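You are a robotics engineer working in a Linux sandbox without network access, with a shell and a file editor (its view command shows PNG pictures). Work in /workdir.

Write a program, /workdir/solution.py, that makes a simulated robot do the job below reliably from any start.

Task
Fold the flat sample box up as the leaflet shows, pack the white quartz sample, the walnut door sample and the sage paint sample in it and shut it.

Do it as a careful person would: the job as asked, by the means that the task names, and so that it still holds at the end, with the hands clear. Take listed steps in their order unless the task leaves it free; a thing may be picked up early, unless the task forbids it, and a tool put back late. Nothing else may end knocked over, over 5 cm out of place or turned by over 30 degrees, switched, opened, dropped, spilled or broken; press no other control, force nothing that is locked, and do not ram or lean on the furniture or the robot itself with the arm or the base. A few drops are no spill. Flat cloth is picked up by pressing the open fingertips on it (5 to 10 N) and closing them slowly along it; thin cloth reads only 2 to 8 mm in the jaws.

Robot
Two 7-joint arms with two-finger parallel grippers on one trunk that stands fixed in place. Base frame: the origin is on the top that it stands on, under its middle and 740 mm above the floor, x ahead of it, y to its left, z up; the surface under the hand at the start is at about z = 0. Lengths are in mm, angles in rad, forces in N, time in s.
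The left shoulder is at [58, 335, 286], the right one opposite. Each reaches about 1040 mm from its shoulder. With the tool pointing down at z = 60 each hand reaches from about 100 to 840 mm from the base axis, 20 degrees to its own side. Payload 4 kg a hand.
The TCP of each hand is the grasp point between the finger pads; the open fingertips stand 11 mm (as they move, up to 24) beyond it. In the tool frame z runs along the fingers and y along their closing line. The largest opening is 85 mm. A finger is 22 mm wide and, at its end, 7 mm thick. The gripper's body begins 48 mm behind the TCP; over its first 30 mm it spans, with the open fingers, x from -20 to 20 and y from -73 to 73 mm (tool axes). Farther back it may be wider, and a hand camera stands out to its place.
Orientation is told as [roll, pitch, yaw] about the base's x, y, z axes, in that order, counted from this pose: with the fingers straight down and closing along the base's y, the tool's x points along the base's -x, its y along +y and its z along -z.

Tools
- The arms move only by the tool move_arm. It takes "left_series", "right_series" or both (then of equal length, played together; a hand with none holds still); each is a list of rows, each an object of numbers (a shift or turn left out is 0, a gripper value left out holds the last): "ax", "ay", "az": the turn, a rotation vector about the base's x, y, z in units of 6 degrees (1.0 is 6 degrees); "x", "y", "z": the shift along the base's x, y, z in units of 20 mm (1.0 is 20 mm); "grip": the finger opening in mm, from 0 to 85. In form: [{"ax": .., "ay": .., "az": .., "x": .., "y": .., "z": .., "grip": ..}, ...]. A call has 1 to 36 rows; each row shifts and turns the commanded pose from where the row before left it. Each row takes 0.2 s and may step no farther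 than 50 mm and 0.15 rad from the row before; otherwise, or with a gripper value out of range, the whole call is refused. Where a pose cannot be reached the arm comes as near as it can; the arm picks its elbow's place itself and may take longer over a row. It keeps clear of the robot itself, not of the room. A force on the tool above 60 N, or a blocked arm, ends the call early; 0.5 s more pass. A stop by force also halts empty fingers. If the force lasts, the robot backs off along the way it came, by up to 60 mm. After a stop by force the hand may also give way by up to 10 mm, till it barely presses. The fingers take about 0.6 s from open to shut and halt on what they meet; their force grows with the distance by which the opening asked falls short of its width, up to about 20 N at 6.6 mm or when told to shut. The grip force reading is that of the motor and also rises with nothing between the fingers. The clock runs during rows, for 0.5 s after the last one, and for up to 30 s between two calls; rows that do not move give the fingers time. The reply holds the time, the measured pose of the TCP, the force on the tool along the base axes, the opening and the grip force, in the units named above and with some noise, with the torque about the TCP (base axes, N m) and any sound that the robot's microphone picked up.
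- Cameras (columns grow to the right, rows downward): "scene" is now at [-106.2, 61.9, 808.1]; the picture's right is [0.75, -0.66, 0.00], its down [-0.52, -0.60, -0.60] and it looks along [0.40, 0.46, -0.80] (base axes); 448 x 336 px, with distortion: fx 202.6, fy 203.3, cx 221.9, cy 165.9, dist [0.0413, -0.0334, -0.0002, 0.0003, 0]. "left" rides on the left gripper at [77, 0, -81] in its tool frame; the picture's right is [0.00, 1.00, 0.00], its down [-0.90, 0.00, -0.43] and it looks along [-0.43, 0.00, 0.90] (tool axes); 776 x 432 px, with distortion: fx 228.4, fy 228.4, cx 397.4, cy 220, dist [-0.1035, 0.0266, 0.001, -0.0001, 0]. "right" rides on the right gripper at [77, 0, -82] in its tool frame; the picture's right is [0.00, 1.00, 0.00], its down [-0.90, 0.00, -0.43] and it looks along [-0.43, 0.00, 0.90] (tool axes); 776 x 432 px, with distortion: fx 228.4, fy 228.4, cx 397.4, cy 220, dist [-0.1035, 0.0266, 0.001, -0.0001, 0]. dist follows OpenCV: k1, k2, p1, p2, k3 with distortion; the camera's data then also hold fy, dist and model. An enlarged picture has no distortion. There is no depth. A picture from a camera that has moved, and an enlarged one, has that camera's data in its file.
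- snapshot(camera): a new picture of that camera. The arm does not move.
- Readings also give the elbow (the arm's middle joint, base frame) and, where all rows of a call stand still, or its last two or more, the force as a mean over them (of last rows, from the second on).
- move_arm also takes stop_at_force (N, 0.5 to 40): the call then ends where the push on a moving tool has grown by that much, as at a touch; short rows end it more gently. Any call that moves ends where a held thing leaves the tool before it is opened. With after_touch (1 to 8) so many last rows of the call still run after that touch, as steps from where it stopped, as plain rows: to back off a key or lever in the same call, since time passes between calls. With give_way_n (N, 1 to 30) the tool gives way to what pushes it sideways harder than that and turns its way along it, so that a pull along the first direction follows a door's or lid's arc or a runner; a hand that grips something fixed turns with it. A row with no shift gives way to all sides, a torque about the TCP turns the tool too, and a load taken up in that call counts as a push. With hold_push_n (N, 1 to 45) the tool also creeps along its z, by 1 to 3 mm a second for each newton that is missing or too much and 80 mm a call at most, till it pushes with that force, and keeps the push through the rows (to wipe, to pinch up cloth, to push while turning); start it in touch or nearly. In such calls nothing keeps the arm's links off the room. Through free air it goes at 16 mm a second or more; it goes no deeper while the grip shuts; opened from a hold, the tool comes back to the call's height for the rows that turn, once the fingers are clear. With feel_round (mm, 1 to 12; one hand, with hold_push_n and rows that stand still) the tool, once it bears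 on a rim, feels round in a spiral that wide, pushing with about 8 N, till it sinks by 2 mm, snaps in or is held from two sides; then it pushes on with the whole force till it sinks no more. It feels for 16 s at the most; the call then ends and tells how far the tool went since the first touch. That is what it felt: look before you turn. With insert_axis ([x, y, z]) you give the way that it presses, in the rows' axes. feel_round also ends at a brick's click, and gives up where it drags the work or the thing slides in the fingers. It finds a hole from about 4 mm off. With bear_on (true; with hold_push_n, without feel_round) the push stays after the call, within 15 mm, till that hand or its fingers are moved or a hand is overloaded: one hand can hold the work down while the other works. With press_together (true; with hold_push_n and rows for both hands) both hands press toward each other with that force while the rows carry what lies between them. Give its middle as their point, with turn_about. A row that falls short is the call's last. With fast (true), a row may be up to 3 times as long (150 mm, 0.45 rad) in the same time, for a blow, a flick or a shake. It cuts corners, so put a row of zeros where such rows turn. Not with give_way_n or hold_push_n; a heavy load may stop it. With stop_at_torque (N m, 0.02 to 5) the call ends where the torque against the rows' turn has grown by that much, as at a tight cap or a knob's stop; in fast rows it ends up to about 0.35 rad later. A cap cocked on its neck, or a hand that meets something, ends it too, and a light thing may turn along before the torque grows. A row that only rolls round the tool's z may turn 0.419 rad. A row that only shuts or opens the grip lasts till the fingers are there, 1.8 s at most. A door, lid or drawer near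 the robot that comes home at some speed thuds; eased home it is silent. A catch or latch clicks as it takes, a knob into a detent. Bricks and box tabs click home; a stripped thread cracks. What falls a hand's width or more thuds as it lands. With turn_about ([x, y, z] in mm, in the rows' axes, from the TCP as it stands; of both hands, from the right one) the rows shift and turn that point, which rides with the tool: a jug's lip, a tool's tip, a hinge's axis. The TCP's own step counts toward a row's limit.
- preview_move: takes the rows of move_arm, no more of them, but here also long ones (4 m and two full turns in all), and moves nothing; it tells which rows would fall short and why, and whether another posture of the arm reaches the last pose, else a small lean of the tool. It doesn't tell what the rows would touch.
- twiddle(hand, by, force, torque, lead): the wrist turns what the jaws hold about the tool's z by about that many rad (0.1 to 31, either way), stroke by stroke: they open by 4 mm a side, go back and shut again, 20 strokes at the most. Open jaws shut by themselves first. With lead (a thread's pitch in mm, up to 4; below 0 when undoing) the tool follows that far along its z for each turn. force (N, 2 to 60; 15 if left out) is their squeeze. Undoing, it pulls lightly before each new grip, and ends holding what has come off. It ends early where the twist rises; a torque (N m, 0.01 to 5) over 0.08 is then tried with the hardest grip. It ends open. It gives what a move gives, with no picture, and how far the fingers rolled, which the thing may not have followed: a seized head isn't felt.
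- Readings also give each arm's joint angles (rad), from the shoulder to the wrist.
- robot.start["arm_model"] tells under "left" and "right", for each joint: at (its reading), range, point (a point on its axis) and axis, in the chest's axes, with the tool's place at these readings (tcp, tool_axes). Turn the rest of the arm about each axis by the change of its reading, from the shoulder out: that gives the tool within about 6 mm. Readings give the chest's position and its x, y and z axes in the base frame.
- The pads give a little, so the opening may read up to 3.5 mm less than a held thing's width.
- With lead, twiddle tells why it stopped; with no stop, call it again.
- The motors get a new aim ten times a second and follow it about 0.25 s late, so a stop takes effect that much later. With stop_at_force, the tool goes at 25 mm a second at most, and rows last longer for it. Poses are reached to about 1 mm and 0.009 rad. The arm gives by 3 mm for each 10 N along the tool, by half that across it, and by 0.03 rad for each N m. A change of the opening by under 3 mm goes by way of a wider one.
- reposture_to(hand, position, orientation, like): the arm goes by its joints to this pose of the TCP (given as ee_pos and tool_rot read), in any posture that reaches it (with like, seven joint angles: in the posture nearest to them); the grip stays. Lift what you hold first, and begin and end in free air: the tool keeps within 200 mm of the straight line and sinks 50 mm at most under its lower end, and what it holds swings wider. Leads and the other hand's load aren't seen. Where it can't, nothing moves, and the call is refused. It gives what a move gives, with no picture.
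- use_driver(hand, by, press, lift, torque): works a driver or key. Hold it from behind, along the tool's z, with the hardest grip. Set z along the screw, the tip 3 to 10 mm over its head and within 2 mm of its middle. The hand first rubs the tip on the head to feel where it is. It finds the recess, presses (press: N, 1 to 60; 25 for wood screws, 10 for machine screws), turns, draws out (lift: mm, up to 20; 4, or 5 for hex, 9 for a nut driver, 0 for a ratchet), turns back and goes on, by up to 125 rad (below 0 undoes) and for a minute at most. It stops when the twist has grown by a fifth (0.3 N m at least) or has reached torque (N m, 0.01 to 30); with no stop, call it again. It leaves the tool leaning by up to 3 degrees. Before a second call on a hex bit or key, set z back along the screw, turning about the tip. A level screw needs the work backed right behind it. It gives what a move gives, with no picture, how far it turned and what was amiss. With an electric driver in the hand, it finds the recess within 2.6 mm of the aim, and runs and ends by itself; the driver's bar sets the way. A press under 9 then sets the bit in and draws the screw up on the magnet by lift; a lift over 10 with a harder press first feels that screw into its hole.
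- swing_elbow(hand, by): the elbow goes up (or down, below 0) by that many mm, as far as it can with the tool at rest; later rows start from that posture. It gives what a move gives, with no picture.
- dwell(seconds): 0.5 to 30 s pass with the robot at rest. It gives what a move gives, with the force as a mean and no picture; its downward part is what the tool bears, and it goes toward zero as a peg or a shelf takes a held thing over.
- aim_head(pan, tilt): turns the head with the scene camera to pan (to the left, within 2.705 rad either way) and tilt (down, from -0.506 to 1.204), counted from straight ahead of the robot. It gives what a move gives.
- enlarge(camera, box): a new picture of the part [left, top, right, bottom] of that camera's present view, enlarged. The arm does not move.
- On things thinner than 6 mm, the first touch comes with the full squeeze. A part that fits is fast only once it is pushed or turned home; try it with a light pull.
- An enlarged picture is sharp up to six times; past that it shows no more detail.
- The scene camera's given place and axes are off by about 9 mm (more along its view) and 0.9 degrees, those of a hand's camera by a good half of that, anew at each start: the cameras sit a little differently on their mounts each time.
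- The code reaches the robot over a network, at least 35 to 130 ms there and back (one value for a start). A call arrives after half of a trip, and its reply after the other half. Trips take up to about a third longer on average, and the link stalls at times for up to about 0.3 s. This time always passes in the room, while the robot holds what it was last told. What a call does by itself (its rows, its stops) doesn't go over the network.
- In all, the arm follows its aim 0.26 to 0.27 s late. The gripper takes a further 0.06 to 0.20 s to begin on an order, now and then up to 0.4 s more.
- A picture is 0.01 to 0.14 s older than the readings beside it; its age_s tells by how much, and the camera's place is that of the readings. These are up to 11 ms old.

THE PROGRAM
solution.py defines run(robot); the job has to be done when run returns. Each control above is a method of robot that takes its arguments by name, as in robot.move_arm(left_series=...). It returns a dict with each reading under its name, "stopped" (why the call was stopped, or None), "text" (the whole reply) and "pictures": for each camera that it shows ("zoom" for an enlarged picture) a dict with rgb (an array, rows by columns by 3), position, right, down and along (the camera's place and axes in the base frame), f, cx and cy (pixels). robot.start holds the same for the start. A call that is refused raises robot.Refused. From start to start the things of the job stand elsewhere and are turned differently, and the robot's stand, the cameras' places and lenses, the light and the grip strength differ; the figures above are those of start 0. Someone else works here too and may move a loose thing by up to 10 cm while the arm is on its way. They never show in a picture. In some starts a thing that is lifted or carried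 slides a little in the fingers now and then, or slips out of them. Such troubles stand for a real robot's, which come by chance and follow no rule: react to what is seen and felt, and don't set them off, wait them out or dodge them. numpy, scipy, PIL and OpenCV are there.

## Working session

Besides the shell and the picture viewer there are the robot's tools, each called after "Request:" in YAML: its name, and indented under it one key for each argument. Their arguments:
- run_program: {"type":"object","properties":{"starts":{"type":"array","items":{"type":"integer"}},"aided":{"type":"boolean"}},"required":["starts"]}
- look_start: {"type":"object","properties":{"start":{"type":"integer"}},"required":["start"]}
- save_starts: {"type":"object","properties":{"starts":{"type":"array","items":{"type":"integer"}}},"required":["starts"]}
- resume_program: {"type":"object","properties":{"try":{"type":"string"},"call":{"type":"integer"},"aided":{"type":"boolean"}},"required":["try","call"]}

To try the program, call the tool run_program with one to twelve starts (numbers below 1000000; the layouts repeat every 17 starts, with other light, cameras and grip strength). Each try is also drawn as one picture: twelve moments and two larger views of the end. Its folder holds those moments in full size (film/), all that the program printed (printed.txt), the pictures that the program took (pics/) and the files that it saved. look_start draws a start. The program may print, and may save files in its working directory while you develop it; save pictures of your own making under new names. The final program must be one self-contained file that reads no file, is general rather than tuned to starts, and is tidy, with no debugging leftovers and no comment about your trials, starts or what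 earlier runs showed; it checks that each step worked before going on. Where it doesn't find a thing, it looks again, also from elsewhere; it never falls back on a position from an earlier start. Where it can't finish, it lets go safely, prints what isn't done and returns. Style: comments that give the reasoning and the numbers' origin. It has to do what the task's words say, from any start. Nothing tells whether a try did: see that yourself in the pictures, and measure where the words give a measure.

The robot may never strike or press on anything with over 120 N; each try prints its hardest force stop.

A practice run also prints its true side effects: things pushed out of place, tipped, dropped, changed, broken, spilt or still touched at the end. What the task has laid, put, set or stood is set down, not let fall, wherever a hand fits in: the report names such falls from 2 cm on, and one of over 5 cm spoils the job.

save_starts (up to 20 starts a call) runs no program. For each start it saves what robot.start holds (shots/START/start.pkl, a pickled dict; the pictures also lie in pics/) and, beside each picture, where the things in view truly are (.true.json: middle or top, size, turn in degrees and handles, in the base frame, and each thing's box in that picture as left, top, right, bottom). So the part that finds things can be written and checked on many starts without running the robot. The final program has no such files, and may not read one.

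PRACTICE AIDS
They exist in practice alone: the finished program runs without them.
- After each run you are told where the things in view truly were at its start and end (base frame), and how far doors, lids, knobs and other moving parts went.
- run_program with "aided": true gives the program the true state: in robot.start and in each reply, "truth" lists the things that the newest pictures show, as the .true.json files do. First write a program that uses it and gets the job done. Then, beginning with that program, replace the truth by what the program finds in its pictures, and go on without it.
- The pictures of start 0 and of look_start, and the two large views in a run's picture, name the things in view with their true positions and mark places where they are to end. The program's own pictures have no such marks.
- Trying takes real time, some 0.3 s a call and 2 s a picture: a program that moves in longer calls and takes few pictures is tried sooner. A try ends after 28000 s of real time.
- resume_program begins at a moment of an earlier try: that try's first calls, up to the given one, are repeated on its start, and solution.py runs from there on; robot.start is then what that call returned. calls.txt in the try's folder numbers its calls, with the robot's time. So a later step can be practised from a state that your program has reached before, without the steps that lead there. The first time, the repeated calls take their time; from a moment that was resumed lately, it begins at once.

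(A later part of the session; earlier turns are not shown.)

```bash
cd /workdir && ls && wc -l dev/src/*.py dev/*.py; ps aux | grep mock | head; cat tmp/m1.txt | tail -50
```

```text
__pycache__
dev
pics
runs
shots
solution.py
start0
tmp
    91 dev/src/10_geometry.py
   142 dev/src/20_arm.py
    97 dev/src/30_box.py
   324 dev/src/40_plan.py
   351 dev/src/45_strokes.py
   151 dev/src/50_motion.py
   384 dev/src/65_crew.py
   235 dev/src/70_job.py
    47 dev/aided.py
    17 dev/base.py
    74 dev/exp.py
    34 dev/kin0.py
    73 dev/mock.py
    18 dev/mont.py
    22 dev/run1.py
    32 dev/run2.py
    39 dev/run3.py
    32 dev/run4.py
    26 dev/run5.py
    11 dev/t_first.py
    12 dev/t_kin.py
    27 dev/t_map.py
    23 dev/t_map2.py
    11 dev/t_map3.py
    19 dev/t_plan.py
    16 dev/truthroom.py
    29 dev/vis.py
  2337 total
agent     5108  0.0  0.0   4320  2652 ?        S    00:06   0:00 grep mock
2 (sal) crr53 (wal) [509,30,-45] crl118 ear155 ear170 str175 ear193 eal234 stl241 crr290 rar313 (whl) !!roll front wall: there is no place to put the walnut door sample aside !!roll front wall: there is no place to put the walnut door sample aside !!roll front wall: there is no place to put the walnut door sample aside calls 221 cpu 252
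3 crr33 (whr) (wal) (sar) [207,-64,-284] [302,47,-332] crl198 eal245 ear284 str295 ear315 eal347 stl361 crr403 rar425 (whl) !!roll front wall: there is no place to put the walnut door sample aside !!roll front wall: there is no place to put the walnut door sample aside !!roll front wall: there is no place to put the walnut door sample aside calls 264 cpu 471
6 crr37 crr69 (sal) [515,72,-47] ear139 ear160 str167 ear199 eal238 stl243 crr282 rar302 [472,86,-25] ro-373 crl413 crl435 [472,30,5] crl487 lil523 upl564 (whl) pa-583 (wal) pa-601 (sal) pa-618 sh-655 calls 391 cpu 289
7 (whl) crr70 (sal) [521,84,-44] crl145 ear186 ear207 str214 ear252 eal290 stl308 crr347 rar367 (wal) (sal) [479,42,-142] ro-506 crr548 crr569 crr597 lir636 upr678 (whl) pa-716 (wal) pa-737 (sar) pa-759 sh-794 calls 429 cpu 269
```

```bash
cd /workdir && cat dev/src/30_box.py dev/src/70_job.py
```

```text
# --------------------------------------------------------------------------- the box

# The blank, measured in pictures of it. Its frame: origin under the middle of the floor,
# x toward the front wall, z up. The card is 3 mm thick and creases in its middle plane.
CARD = 3.0
FLOOR_X, FLOOR_Y, WALL = 96.5, 91.5, 50.0
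TOP_X, INNER_X, INNER_END = 147.7, 154.4, 201.0
LID_X, FLAP_X, FLAP_END = -147.6, -330.8, -374.0
LID_Y, WING_END = 87.7, 131.5
EAR_X, EAR = 93.0, 57.0
SIDES = {"left": -1, "right": 1}


def make_panels():
    """name: parent, a point of the crease, the way from it to the free edge, the outline."""
    def mirrored(half):
        return half + [(x, -y) for x, y in reversed(half)]

    panels = {
        "floor": (None, (0, 0), (1, 0), mirrored([(-FLOOR_X, FLOOR_Y), (FLOOR_X, FLOOR_Y)])),
        "front wall": ("floor", (FLOOR_X, 0), (1, 0),
                       mirrored([(FLOOR_X, FLOOR_Y), (TOP_X, FLOOR_Y)])),
        "wall top": ("front wall", (TOP_X, 0), (1, 0), mirrored([(TOP_X, 88), (INNER_X, 88)])),
        "inner wall": ("wall top", (INNER_X, 0), (1, 0),
                       mirrored([(INNER_X, 88), (INNER_END, 86)])),
        "back wall": ("floor", (-FLOOR_X, 0), (-1, 0),
                      mirrored([(LID_X, FLOOR_Y), (-FLOOR_X, FLOOR_Y)])),
        "lid": ("back wall", (LID_X, 0), (-1, 0), mirrored([(FLAP_X, LID_Y), (LID_X, LID_Y)])),
        "lid flap": ("lid", (FLAP_X, 0), (-1, 0), mirrored([(FLAP_END, 71), (FLAP_X, 83)])),
    }
    for side, s in SIDES.items():
        hinge, edge = s * FLOOR_Y, s * (FLOOR_Y + WALL)
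        panels[side + " side"] = ("floor", (0, hinge), (0, s), [
            (-EAR_X, hinge), (EAR_X, hinge), (EAR_X, edge), (-EAR_X, edge)])
        for end, e in (("front", 1), ("back", -1)):
            panels[f"{side} {end} ear"] = (side + " side", (e * EAR_X, s * 116), (e, 0), [
                (e * x, s * y) for x, y in [(EAR_X, 94), (EAR_X + EAR, 94), (EAR_X + EAR, 127),
                                            (134, 138), (EAR_X, 139.5)]])
        panels[side + " lid wing"] = ("lid", (-265, s * LID_Y), (0, s), [
            (x, s * y) for x, y in [(-150, LID_Y), (-156, 99), (-170, 112), (-197, 126),
                                    (-222, WING_END), (-307, WING_END), (-324, LID_Y)]])
    return panels


PANELS = make_panels()
EARS = [name for name in PANELS if name.endswith("ear")]
WINGS = [side + " lid wing" for side in SIDES]
ROLL = ["front wall", "wall top", "inner wall"]
LID_FLAPS = ["lid flap"] + WINGS
BACK, LID_LENGTH, LID_REACH = -LID_X - FLOOR_X, LID_X - FLAP_X, -FLAP_X - FLOOR_X


def crease(name):
    """A point of a panel's crease, the way to its free edge and the axis that folds it up."""
    _, point, out, _ = PANELS[name]
    out = np.array([*out, 0.0])
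    return np.array([*point, CARD / 2]), out, np.cross(out, UP)


def outline(name, height=CARD / 2):
    return np.array([(x, y, height) for x, y in PANELS[name][3]], float)


def panel_frames(angles):
    """For each panel the rotation and shift from its flat place to its folded one."""
    frames = {"floor": (np.eye(3), np.zeros(3))}
    for name, (parent, *_) in PANELS.items():
        if parent:
            point, _, axis = crease(name)
            R, t = frames[parent]
            fold = turn(axis, angles.get(name, 0.0))
            frames[name] = (R @ fold, t + R @ (point - fold @ point))
    return frames


def raised_solids(angles, without=()):
    """The panels that stand off the table, in the box's frame."""
    items = []
    for name, (R, t) in panel_frames(angles).items():
        flat = outline(name)
        if name not in without and (flat @ R.T + t)[:, 2].max() > 6:
            low, high = flat.min(0), flat.max(0)
            items.append(solid(R @ (low + high) / 2 + t, (high - low) / 2, R, CARD / 2))
    return Solids(items)


def box_points(angles, spacing=22.0):
    """Points all along the panels' edges, in the box's frame."""
    points = []
    for name, (R, t) in panel_frames(angles).items():
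        corners = outline(name) @ R.T + t
        for a, b in zip(corners, np.roll(corners, -1, 0)):
            count = int(np.linalg.norm(b - a) / spacing) + 1
            points.append(np.linspace(a, b, count, endpoint=False))
    return np.vstack(points)


# --------------------------------------------------------------------------- the job

BRACE_FORCE = 8.0  # N that the holding hand adds by leaning against the push
EDGE_FORCE = 21.0  # N against a panel's edge: friction then lifts it, which takes 5 N
CREASE_FORCE = 34.0
GIVE = 0.6  # mm by which the fingertips give sideways for each newton
LIFT_ANGLE = np.radians(46)  # lifted this far, a panel stays up by 20 degrees


class Job(Crew):
    def __init__(self, robot):
        super().__init__(robot)
        self.packed = set()

    def stroke(self, hand, poses, **options):
        """Moves through poses given in the box's frame."""
        self.hands.must_move(hand, *self.in_room(poses), **options)

    # ---- folding

    def brace(self, way):
        """The holding hand leans this way, which adds its own friction to the table's."""
        hands, hand = self.hands, self.holder
        by = (hands.force(hand) * [1, 1, 0] + BRACE_FORCE * way) * GIVE
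        hands.move(hand, [hands.aim[hand][0] + by] * 6, **PRESSING)

    def lift_edge(self, hand, edge, length, beyond):
        """Gets a panel that lies flat off the table, by friction on its edge; True if it rose.

        The fingertips find the table and then the edge, press toward the crease and rise. The
        arm bends by a centimetre under that push, so each move is set by the force that it feels.
        """
        hands = self.hands
        out = placed(self.seen.place)[0] @ edge.out
        self.stroke(hand, edge.poses([(length + beyond, HOVER), (length + beyond, 12)]), step=30.0)
        if not hands.shift(hand, -18 * UP, step=3.0, stop_at_force=3.0):
            raise Trouble("the fingertips did not find the table")
        hands.shift(hand, (11 - beyond) * out, step=9.0)
        if not hands.shift(hand, -30 * out, step=3.0, stop_at_force=6.0):
            return False
        self.note("edge", hand)
        start, by = hands.pose(hand)[0], -11 * out - 0.7 * UP
        for _ in range(14):
            aim = hands.aim[hand][0]
            hands.must_move(hand, [aim + by / 2] + [aim + by] * 3)
            self.note("lift", hand)
            gone = hands.pose(hand)[0] - start
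            height, popped = gone[2], gone[2] > 12 and -gone @ out > 0.4 * length
            if height < 4 and -gone @ out > 9 or hands.force(self.holder)[2] < HOLD_FORCE / 2:
                raise Trouble("the box slides away under the holding hand")
            angle = np.arcsin(np.clip(height / length, 0, 0.9))
            radial = np.cos(angle) * out + np.sin(angle) * UP
            push = hands.force(hand) @ radial
            if popped or height > 4 and (push < 2 or angle > LIFT_ANGLE):
                break
            # Pressing sideways also presses the fingertips on the table: the first rises undo that.
            weak = height < 4 and push < EDGE_FORCE - 5
            ahead = angle + (0 if weak else 4.5 if height < 4 else 9) / length
            by = (length * (np.cos(ahead) * out + np.sin(ahead) * UP - radial)
                  - np.clip(GIVE * (EDGE_FORCE - push), -6, 8) * radial)
        at, hands_force = hands.pose(hand)[0], np.linalg.norm(hands.force(hand))
        hands.must_move(hand, [at + 3 * radial, start + 16 * out + (height + 4) * UP], step=12.0)
        self.note("released", hand)
        return height > 4 and hands_force > 1.8

    def fold_flat_panel(self, name, hand, choice):
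        edge = EdgeStroke(name, *choice)
        length = panel_length(name)
        points = push_points(length, DEEPEST[kind_of(name)])
        self.brace(placed(self.seen.place)[0] @ edge.out)
        if self.seen.angles.get(name, 0) < 14 and not self.lift_edge(hand, edge, length, 18):
            raise Trouble("its edge slips off the fingertips")
        self.stroke(hand, edge.poses([(points[0][0], 12), points[0]]), step=15.0)
        self.stroke(hand, edge.poses(points), step=7.0)
        self.note("deepest", hand)
        self.hands.wait(hand, 24, hold_push_n=CREASE_FORCE, insert_axis=[0, 0, -1])
        self.note("creased", hand)
        x, z = points[-1]
        self.stroke(hand, edge.poses([(x + 12, z + 30), (x + 30, HOVER + 30)]), step=20.0)

    def fold_ear(self, name, hand, choice):
        angles = self.seen.angles
        sweep = np.linspace(angles.get(name, 0) - 22, DEEPEST["ear"], 14)
        P, R, opening = ear_path(name, angles, sweep, *choice)
        self.stroke(hand, (P[:2], R[:2], opening[:2]), step=20.0)
        for k in range(2, 9):
            self.stroke(hand, (P[k:k + 1], R[k:k + 1], opening[k:k + 1]), step=12.0)
            self.note(f"ear {sweep[k - 1]:.0f}", hand)
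            if np.linalg.norm(self.hands.force(hand)) > 14:
                raise Trouble("the ear is stuck")
        self.stroke(hand, (P[9:-1], R[9:-1], opening[9:-1]), step=12.0)
        self.note("deepest", hand)
        P, R, opening = ear_path(name, angles, [120, 85], *choice)
        self.stroke(hand, (P[1:], R[1:], opening[1:]), step=20.0)

    def stand_side(self, name, hand, choice):
        P, R, opening = self.in_room(stand_path(*choice))
        self.hands.must_move(hand, P[:2], R[:2], 0, step=25.0)
        self.hands.must_move(hand, P[2], step=8.0)
        self.note("pushed", hand)
        self.hands.must_move(hand, P[3:], step=20.0)

    def pinch_and_lift(self, hand, poses, back):
        """The jaws come down, shut, lift, wait for the crease to set, and leave by the last poses."""
        hands = self.hands
        P, R, opening = self.in_room(poses)
        hands.work(hand, P[:2], R[:2], opening[:2], step=20.0)
        hands.work(hand, P[2:3], R[2:3], opening[2:3])
        hands.wait(hand, 2)
        self.note("pinched", hand)
        hands.work(hand, P[3:-back], R[3:-back], opening[3:-back], step=10.0)
        hands.wait(hand, 8)
        self.note("raised", hand)
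        hands.work(hand, P[-back:], R[-back:], opening[-back:], step=14.0)

    def raise_front(self, name, hand, choice):
        self.pinch_and_lift(hand, jaw_poses(name, raise_lines(self.seen.angles), *choice), 2)

    def lift_lid(self, name, hand, choice):
        self.pinch_and_lift(hand, jaw_poses("lid flap", lift_lid_lines(), *choice), 3)

    def roll_front(self, name, hand, choice):
        hands = self.hands
        P, R, opening = self.in_room(jaw_poses(name, roll_lines(self.seen.angles), *choice))
        hands.work(hand, P[:2], R[:2], opening[:2], step=20.0)
        hands.work(hand, P[2:-1], R[2:-1], opening[2:-1], step=8.0, angle=0.07)
        hands.set_grip(hand, 0)
        self.note("squeezed", hand)
        self.let_go()
        self.holder, other, ways = hand, OTHER[hand], seat_ways()
        way = self.join(ways, ways.rate(self.arms[other], self.seen.place, self.obstacles(),
                                        self.box_solids(), MARGIN / 2))
        self.holder = None
        if way is None:
            raise Trouble("the other hand cannot get at the wall top")
        self.seen.look(other)
        top, facing, _ = ways.path(way, self.seen.place)
        hands.must_move(other, [top[0], top[1] + 12 * UP], facing[0], step=20.0)
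        hands.move(other, top[1] - 4 * UP, step=3.0, stop_at_force=8.0)
        self.note("on top", other)
        hands.set_grip(hand, 12)
        for k in range(10):
            hands.work(other, [hands.aim[other][0] - 2.5 * UP], facing[:1], [0], step=2.0)
            self.note(f"press {k}", other)
            if hands.force(other)[2] > 48 or "click" in hands.reply["text"]:
                break
        hands.set_grip(hand, 0)
        self.note("squeezed again", other)
        hands.wait(other, 10)
        self.note("held", other)
        hands.work(other, top[:1], facing[:1], [0], step=12.0)
        hands.set_grip(hand, 26)
        hands.work(hand, P[-1:], R[-1:], opening[-1:], step=20.0)

    def push_lid(self, hand, choice, end):
        edge = EdgeStroke("back wall", *choice)
        slope = self.seen.angles.get("back wall", 0) + self.seen.angles.get("lid", 0)
        points = lid_points(slope - 4, end)
        self.stroke(hand, edge.poses([points[0] + (35, 50), points[0] + (35, -15)]), step=25.0)
        for k in range(0, len(points), 2):
            self.stroke(hand, edge.poses(points[k:k + 2]), step=14.0)
            self.note(f"lid {k}", hand)
            if np.linalg.norm(self.hands.force(hand)) > 14:
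                raise Trouble("the lid is stuck")
        return edge, points

    def stand_lid(self, name, hand, choice):
        edge, points = self.push_lid(hand, choice, 98)
        self.hands.wait(hand, 25)
        self.note("held", hand)
        back = lid_points(40, 98)[::-1]
        self.stroke(hand, edge.poses(np.vstack([back, back[-1] + (30, 70)])), step=25.0)

    def shut_lid(self, name, hand, choice):
        edge, points = self.push_lid(hand, choice, 180)
        self.hands.wait(hand, 30, hold_push_n=15.0, insert_axis=[0, 0, -1])
        self.note("pressed", hand)
        self.stroke(hand, edge.poses([points[-1] + (0, 10)]), step=3.0)
        self.note("eased", hand)
        self.stroke(hand, edge.poses([points[-1] + (0, 140)]), step=15.0)

    def pack(self, name):
        R, t = placed(self.seen.place)
        x, y, yaw = BERTHS[name]
        goal = np.array([*(R @ [x, y, 0] + t)[:2], yaw + self.seen.place[2]])
        if not any(self.carry(name, hand, goal, CARD, GRASP_LEANS, 57.0) for hand in self.takers(name)):
            raise OutOfReach("no hand can take it to the box")
        self.packed.add(name)

    def steps_from(self, index):
        """The steps from this one on, each with the box as the one before leaves it."""
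        angles, steps = self.seen.angles, []
        for kind, name in STEPS[index:index + 9]:
            steps.append(pack_step(name, angles, self.takers(name) or HANDS) if kind == "pack"
                         else make_step(kind, name, angles))
            angles = after(kind, name, angles)
        return steps

    def do(self, index, elsewhere=False):
        kind, name = STEPS[index]
        angles = self.seen.angles
        step = (pack_step(name, angles, self.takers(name) or HANDS) if kind == "pack"
                else make_step(kind, name, angles))
        score = step.score(self.arms, self.seen.place, self.seen.room, MARGIN)
        self.trace("score", score)
        if index and (elsewhere or score is None or score < FAIR_SCORE - 8):
            self.shift_box(self.steps_from(index), elsewhere)
        if kind == "pack":
            return self.pack(name)
        pairs = step.pairs(self.arms, self.seen.place, self.seen.room.solids)
        if pairs:
            _, _, way, *_ = pairs[0]
            low = step.work.balls[way].reshape(-1, 3)
            self.clear(on_places(np.vstack([low[low[:, 2] < 45], step.points]), self.seen.place), self.seen.place)
        hand, choice = self.take_places(step)
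        self.trace("way", hand, choice)
        {"crease": self.fold_flat_panel, "ear": self.fold_ear, "stand": self.stand_side,
         "raise": self.raise_front, "roll": self.roll_front, "lift": self.lift_lid,
         "upright": self.stand_lid, "shut": self.shut_lid}[kind](name, hand, choice)
        self.seen.look(hand)
        self.note("done", hand)

    def back_off(self):
        """After a failed step: the hands open a little and rise clear of the box."""
        hands = self.hands
        for hand in sorted(HANDS, key=lambda h: h == self.holder):
            P, R = hands.aim[hand] = hands.pose(hand)
            if 1 < hands.width(hand) < 60:
                hands.set_grip(hand, hands.width(hand) + 16)
            rise = HOVER - (P + TIP * R[:, 2])[2]
            if rise > 5:
                hands.move(hand, P + rise * UP, step=15.0)
        self.holder = None
```

```bash
cd /workdir && cat dev/src/45_strokes.py
```

```text
# --------------------------------------------------------------------------- the strokes

HOVER = 78.0  # fingertip height that clears the standing walls
LEANS = (0, -12, 12, -24, 24, -34, 34)


def hold_ways(spots, beside):
    """Shut fingertips press the card on the table; they lean only the way that they are stiff."""
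    def make(spot, heading, lean, roll):
        R = turn(UP, heading) @ turn(EY, lean) @ turn(UP, roll) @ TOOL_DOWN
        low = np.abs(R[2, :2]) @ TIP_HALF
        tip = np.array([(*spot, HOVER), (*spot, CARD)]) + low * UP
        return tip - TIP * R[:, 2], [R, R], [0, 0]

    choices = [(lean * 0.25 + lean ** 2 / 200 + 2 * (roll > 0), (spot, heading, lean, roll))
               for spot in spots for heading in range(0, 360, 30) for lean in (0, 14, 27, 38)
               for roll in (0, 180) if lean or not roll]
    return Ways(make, choices, beside, room=8.0)


class EdgeStroke:
    """Shut fingertips that work on a panel from beyond its free edge, narrow side first.

    Points are (way out from the crease, height) of the fingertips' leading lower edge.
    """

    def __init__(self, name, along, lean, flip):
        point, self.out, axis = crease(name)
        self.origin = point * [1, 1, 0] + along * axis
        self.R = turn(self.out, lean) @ tool_axes(-UP, flip * axis)
        self.edge = (TIP * self.R[:, 2] - TIP_HALF[0] * self.out
                     - TIP_HALF[1] * abs(self.R[2, 1]) * UP)

    def poses(self, points):
        points = np.array(points, float)
        P = self.origin + points[:, :1] * self.out + points[:, 1:] * UP - self.edge
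        return P, np.repeat(self.R[None], len(P), 0), np.zeros(len(P))


def push_points(length, deepest, under=14.0):
    """Where the fingertips go to push a slightly raised panel over to `deepest` degrees.

    Up to the upright their side bears on the panel's edge, then their end on its back.
    """
    points = [(length + 14, 2.0), (length - 4, 2.0)]
    for a in np.radians(np.linspace(36, deepest, int((deepest - 36) / 9) + 2)):
        radius = length - under * np.clip((np.degrees(a) - 70) / 25, 0, 1)
        drop = under * np.clip((95 - np.degrees(a)) / 25, 0, 1)
        points.append((radius * np.cos(a) + CARD / 2 * np.sin(a),
                       CARD / 2 * (1 - np.cos(a)) + radius * np.sin(a) - drop))
    return points


def edge_ways(name, points, alongs, beside):
    """Ways for an EdgeStroke through `points`, from and to a place above the walls."""
    points = np.array(points, float)
    keys = points[np.linspace(0, len(points) - 1, 4).astype(int)]
    keys = np.vstack([(keys[0, 0] + 8, HOVER), (keys[0, 0] + 8, 0), keys[1:],
                      (keys[-1, 0], HOVER + 10)])
    choices = [(abs(lean) * 0.2 + lean ** 2 / 150 + abs(along) * 0.04, (along, lean, flip))
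               for along in alongs for lean in LEANS for flip in (-1, 1)]
    return Ways(lambda *choice: EdgeStroke(name, *choice).poses(keys), choices, beside)


def ear_path(name, angles, sweep, heading, lean, roll):
    """The side of the shut fingers takes an ear round its upright crease, through `sweep`.

    The push also tips the side wall inward, and the ear's end then drags on the card under it.
    So the fingertips begin low and far out, and rise only once the ear is well on its way.
    """
    R = turn(UP, heading) @ turn(EY, lean) @ turn(UP, roll) @ TOOL_DOWN
    side, shift = panel_frames(angles)[PANELS[name][0]]
    point, out, axis = crease(name)
    fingers = np.array(list(itertools.product((-11, 11), (-7, 7), (0, -24)))) @ R.T
    tips = []
    for angle in sweep:
        share = np.clip(angle / 70, 0, 1)
        height = 17 + 8 * share
        point[1] = np.sign(point[1]) * (FLOOR_Y + height)
        fold = side @ turn(axis, angle)
        back = -fold[:, 2]
        standoff = CARD / 2 - (fingers @ back).min()
        tip = side @ point + shift + (45 - 7 * share) * fold @ out + standoff * back
        tips.append([*tip[:2], height + np.abs(R[2, :2]) @ TIP_HALF])
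    tips = np.array([[*tips[0][:2], HOVER], *tips, [*tips[-1][:2], HOVER]])
    return tips - TIP * R[:, 2], np.repeat(R[None], len(tips), 0), np.zeros(len(tips))


def ear_ways(name, angles, sweep, beside):
    """Early in the sweep the fingertips have to lead: the hand may not lean over the ear."""
    side = panel_frames(angles)[PANELS[name][0]][0]
    backs = -(side @ turn(crease(name)[2], np.array([0.0, 40.0])))[:, :, 2]
    choices = [(lean * 0.25 + lean ** 2 / 150, (heading, lean, roll))
               for heading in range(0, 360, 30) for lean in (0, 14, 26)
               for roll in (0, 90, 180, 270) if lean or not roll
               if (backs @ turn(UP, heading) @ EX).min() * lean > -0.5]
    return Ways(lambda *choice: ear_path(name, angles, sweep, *choice), choices, beside)


def stand_path(name, along, lean, flip):
    """The side of the shut fingers pushes a side wall from outside to just past the upright."""
    return EdgeStroke(name, along, lean, flip).poses(
        [(24, HOVER), (24, 30), (-5, 30), (14, 34), (14, HOVER)])


def stand_ways(name, beside):
    choices = [(abs(lean) * 0.2 + lean ** 2 / 150 + abs(along) * 0.04, (name, along, lean, flip))
               for along in (0, -55, 55) for lean in LEANS for flip in (-1, 1)]
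    return Ways(stand_path, choices, beside)


def jaw_poses(name, lines, along, lean, flip):
    """Poses of jaws that close across a panel's crease, leaning along it by `lean`.

    Each line: the outer fingertip's place (out from the crease, height), the tool's tilt outward
    and the opening.
    """
    point, out, axis = crease(name)
    P, R = [], []
    for x, z, tilt, opening in lines:
        upright = turn(axis, -tilt) @ tool_axes(-UP, flip * out)
        middle = (point * [1, 1, 0] + along * axis + x * out + z * UP
                  - opening / 2 * flip * upright[:, 1])
        leaning = upright @ turn(EY, lean * flip)
        P.append(middle - TIP_HALF[0] * abs(np.sin(np.radians(lean))) * upright[:, 2] / 2
                 - tip_reach(opening) * leaning[:, 2])
        R.append(leaning)
    return np.array(P), np.array(R), np.array(lines, float)[:, 3]


def jaw_ways(name, lines, alongs, beside):
    choices = [(abs(lean) * 0.3 + lean ** 2 / 100 + abs(along) * 0.04, (along, lean, flip))
               for along in alongs for lean in LEANS for flip in (-1, 1)]
    return Ways(lambda *choice: jaw_poses(name, lines, *choice), choices, beside)


def inner_wall_line(angles):
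    """The inner wall's crease and its free edge, each as (out from the front crease, height)."""
    R, t = panel_frames(angles)["inner wall"]
    ends = np.array([(INNER_X, 0, CARD / 2), (INNER_END, 0, CARD / 2)]) @ R.T + t
    return ends[:, [0, 2]] - [FLOOR_X, 0]


def raise_lines(angles):
    """The jaws take the upright inner wall and lift the front wall by it, round its crease."""
    def line(wall, tilt, opening, above=0.0):
        root = inner_wall_line({**angles, "front wall": wall})[0]
        sine, cosine = np.sin(np.radians(tilt)), np.cos(np.radians(tilt))
        tip = root + (22 + above) * np.array([sine, cosine]) + opening / 2 * np.array([cosine, -sine])
        return *tip, tilt, opening

    start = angles.get("front wall", 0)
    arc = zip(np.linspace(start, 52, 6), np.linspace(-6, -10, 6))
    return ([line(start, -6, 34, 50), line(start, -6, 34)] + [line(*a, 0) for a in arc]
            + [line(52, -10, 0), line(40, -10, 70), line(40, -10, 70, 40)])


def roll_lines(angles):
    """The open jaws come over the wall top aslant. The outer finger stands the front wall up and
    keeps it so, while the inner one comes down on the inner wall's back and takes it round."""
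    root, edge = inner_wall_line(angles)
    across, along = np.array([0.766, -0.643]), np.array([0.643, 0.766])  # at a tilt of 40 degrees
    tip = (root + edge) / 2 + 40 * across
    tip = tip + along * (max(root[1] - 18, 10) - tip[1]) / along[1]
    return [(*(tip + 80 * along), 40, 80), (*tip, 40, 80), (26, 26, 40, 80), (0, 46, 40, 80),
            (0, 46, 40, 33), (0, 42, 25, 27), (0, 37, 10, 22), (0.5, 32, 0, 16), (1.5, 24, 0, 10),
            (11.5, HOVER + 5, 0, 30)]


def seat_ways():
    """Shut fingertips press on the wall top, their end level across it."""
    def make(along, lean, flip):
        R = turn(EX, lean) @ tool_axes(-UP, flip * EX)
        tip = np.array([(FLOOR_X - 4.5, along, z + abs(R[2, 0]) * TIP_HALF[0]) for z in (84, 54)])
        return tip - TIP * R[:, 2], [R, R], [0, 0]

    return Ways(make, [(abs(lean) * 0.3 + lean ** 2 / 100, (along, lean, flip))
                       for along in (-66, -40, 40, 66) for lean in LEANS for flip in (-1, 1)])


def grip_lines(name, angles):
    """Jaws come down over a standing wall and shut on it, half way up."""
    if name == "front wall":
        middle = 3.35 - CARD - 3.7  # the roll is 9.7 mm thick, inward of its crease
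    else:
        middle = 30 * np.cos(np.radians(angles[name]))
    return [(middle + 24, HOVER, 0, 48), (middle + 24, 25, 0, 48), (middle, 25, 0, 0)]


def lift_lid_lines():
    """The jaws take the standing flap and lift the lid by it, round the back wall's crease."""
    def line(wall, opening, above=0.0):
        sine, cosine = np.sin(np.radians(wall)), np.cos(np.radians(wall))
        root = np.array([LID_REACH * (cosine - 1), LID_REACH * sine + CARD / 2])
        tilt = -0.6 * wall  # the flap's own crease takes up the rest of the turn
        sine, cosine = np.sin(np.radians(tilt)), np.cos(np.radians(tilt))
        tip = root + (19 + above) * np.array([sine, cosine]) + opening / 2 * np.array([cosine, -sine])
        return *tip, tilt, opening

    return ([line(0, 44, 56), line(0, 44)] + [line(wall, 0) for wall in np.linspace(0, 50, 6)]
            + [line(28, 0), line(28, 50), line(28, 50, 50)])


def lid_points(start, end):
    """Where the fingertips go to push the lid from behind, from one slope to another.

    Points are (way out from the back wall's crease, height). Up to 90 degrees the back wall and
    the lid rise as one, with the fingers' side at the lid's end. Then the wall stands against
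    the ears and the lid goes on alone, with the fingers' end on its back.
    """
    points = []
    for slope in np.linspace(start, end, int((end - start) / 7) + 2):
        a, wall = np.radians([slope, min(slope, 90)])
        radius = LID_LENGTH - 20 * np.clip((slope - 70) / 25, 0, 1) - 20 * np.clip(
            (slope - 110) / 40, 0, 1)
        drop = 20 * np.clip((95 - slope) / 25, 0, 1)
        points.append((BACK * np.cos(wall) + radius * np.cos(a) + CARD / 2 * np.sin(a),
                       BACK * np.sin(wall) + radius * np.sin(a) + CARD / 2 * (1 - np.cos(a)) - drop))
    return np.array(points)


def lid_ways(points, beside):
    keys = points[np.linspace(0, len(points) - 1, 5).astype(int)]
    keys = np.vstack([keys[0] + (35, 50), keys[0] + (35, -15), keys, keys[-1] + (0, 40)])
    choices = [(abs(lean) * 0.2 + lean ** 2 / 150 + abs(along) * 0.08, (along, lean, flip))
               for along in (0, -45, 45) for lean in LEANS for flip in (-1, 1)]
    return Ways(lambda *choice: EdgeStroke("back wall", *choice).poses(keys), choices, beside)


# How deep each crease is folded. Held there for some seconds, card springs back to 0.6 of that.
# The sides yield only 162 degrees, as their ears then bear on the flat walls.
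DEEPEST = {"side": 168.0, "ear": 156.0, "inner wall": 168.0, "wing": 168.0, "flap": 168.0}
ALONGS = {"side": (0, -50, 50), "inner wall": (0, -40, 40), "wing": (0, -22, 22),
          "flap": (0, -35, 35)}
FLOOR_SPOTS = [(0, 0), (-50, -45), (-50, 45), (50, -45), (50, 45)]
LID_SPOTS = [(-240, 0), (-190, -40), (-190, 40), (-290, -40), (-290, 40), (-175, 0)]


def kind_of(name):
    return name if name in DEEPEST else name.split()[-1]


def panel_length(name):
    """From a crease to the panel's free edge."""
    point, out, _ = crease(name)
    return ((outline(name) - point) @ out).max()


def make_step(kind, name, angles):
    """A step of this kind on the named panel, with the box standing as `angles` say."""
    if kind in ("lift", "upright", "shut"):
        moving = ["back wall", "lid"] + LID_FLAPS
    else:
        moving = ROLL if name in ROLL else [name] + [e for e in EARS if PANELS[e][0] == name]
    beside = raised_solids(angles, without=moving)
    stages, then = [{name: 90}], None
    footing = outline("floor") * 0.8
    if kind in ("crease", "ear"):
        deepest = DEEPEST[kind_of(name)]
        stages.append({name: deepest})
    if kind == "crease":
        length, alongs = panel_length(name), ALONGS[kind_of(name)]
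        work = edge_ways(name, push_points(length, deepest), alongs, beside)
        point, out, axis = crease(name)
        footing = np.vstack([footing] + [point + (length + 36) * out + a * axis for a in alongs])
    elif kind == "ear":
        work = ear_ways(name, angles, [angles.get(name, 0) - 22, 40, 100, deepest], beside)
    elif kind == "stand":
        work = stand_ways(name, beside)
    elif kind == "raise":
        work = jaw_ways(name, raise_lines(angles), (0, -45, 45), beside)
    elif kind == "roll":
        work, then = jaw_ways(name, roll_lines(angles), (0, -45, 45), beside), seat_ways()
        stages.append({name: 90, "wall top": 20, "inner wall": 120})
    elif kind == "lift":
        work, stages = jaw_ways("lid flap", lift_lid_lines(), (0, -30, 30), beside), [{name: 50}]
    else:
        slope = angles.get("back wall", 0) + angles.get("lid", 0)
        work = lid_ways(lid_points(slope - 4, 98 if kind == "upright" else 180), beside)
        stages = [{"back wall": 92, "lid": 12}]
    if name in LID_FLAPS:
        footing = np.vstack([footing, outline("lid")])
    stages = [angles] + [{**angles, **stage} for stage in stages]
    swept = sum((raised_solids(stage, set(PANELS) - set(moving)) for stage in stages[1:]),
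                raised_solids(angles))
    hold = None if kind == "shut" else hold_ways(
        LID_SPOTS if name in LID_FLAPS else FLOOR_SPOTS, swept)
    return Step(work, hold, stages, footing, then)


# The samples, measured in pictures; and their places in the box (x, y, turn). The first lies
# across at the back, where the gap between the ears leaves room for a finger. That keeps all
# three 10 mm from where the lid's flap and wings come down, with a finger's room between them.
SAMPLE_HALF = np.array([50.0, 24.0, 10.0])
BERTHS = {"white quartz sample": (-55.0, 0.0, 90.0), "walnut door sample": (24.0, -32.0, 0.0),
          "sage paint sample": (24.0, 32.0, 0.0)}
GRASP_LEANS = (0, -14, 14, -28, 28)


def sample_solid(spot):
    return solid((*spot[:2], SAMPLE_HALF[2]), SAMPLE_HALF, turn(UP, spot[2]))


def grasp_pose(lean, flip):
    """The TCP's pose in a sample's frame: jaws across it, fingertips 5 mm above its underside."""
    R = turn(UP, 90 - 90 * flip) @ turn(EY, lean) @ TOOL_DOWN
    return (5 + abs(R[2, 0]) * TIP_HALF[0]) * UP - tip_reach(48) * R[:, 2], R


def grasp_ways(spot, height, opening, beside, leans=GRASP_LEANS):
    """Ways to take a sample up from a spot, or to put it down there."""
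    turned, shift = placed(spot)

    def make(lean, flip):
        P, R = grasp_pose(lean, flip)
        P = turned @ P + shift + height * UP
        return [P + HOVER * UP, P], [turned @ R] * 2, [opening] * 2

    return Ways(make, [(abs(lean) * 0.5, (lean, flip)) for lean in leans for flip in (1, -1)],
                beside, room=0.0)


def pack_step(name, angles, workers=HANDS):
    work = grasp_ways(BERTHS[name], CARD, 56.0, raised_solids(angles), leans=GRASP_LEANS[:3])
    return Step(work, None, [angles], outline("floor"), workers=workers)


def after(kind, name, angles):
    """The angles that a step is expected to leave."""
    rest = {"side": 90, "ear": 79, "inner wall": 89, "wing": 98, "flap": 98}
    if kind == "crease":
        ears = {ear: -41 for ear in EARS if PANELS[ear][0] == name}
        top = {"wall top": 11} if name == "inner wall" else {}
        return {**angles, name: rest[kind_of(name)], **ears, **top}
    if kind == "ear":
        return {**angles, name: rest["ear"], PANELS[name][0]: 81}
    return {**angles, **{
        "stand": {name: 89}, "raise": {name: 29},
        "roll": dict.fromkeys(ROLL + EARS[::2], 90), "lift": {name: 24}, "upright": {name: 52},
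        "pack": {}, "shut": {"back wall": 90, "lid": 90}}[kind]}


TRAY_STEPS = [("crease", "right side"), ("crease", "left side"), ("ear", "right back ear"),
              ("ear", "right front ear"), ("stand", "right side"), ("ear", "left front ear"),
              ("ear", "left back ear"), ("stand", "left side"), ("crease", "inner wall"),
              ("raise", "front wall"), ("roll", "front wall")]
LID_STEPS = [("crease", name) for name in LID_FLAPS] + [("lift", "back wall"),
                                                         ("upright", "back wall")]
STEPS = TRAY_STEPS + LID_STEPS + [("pack", name) for name in BERTHS] + [("shut", "lid")]
```

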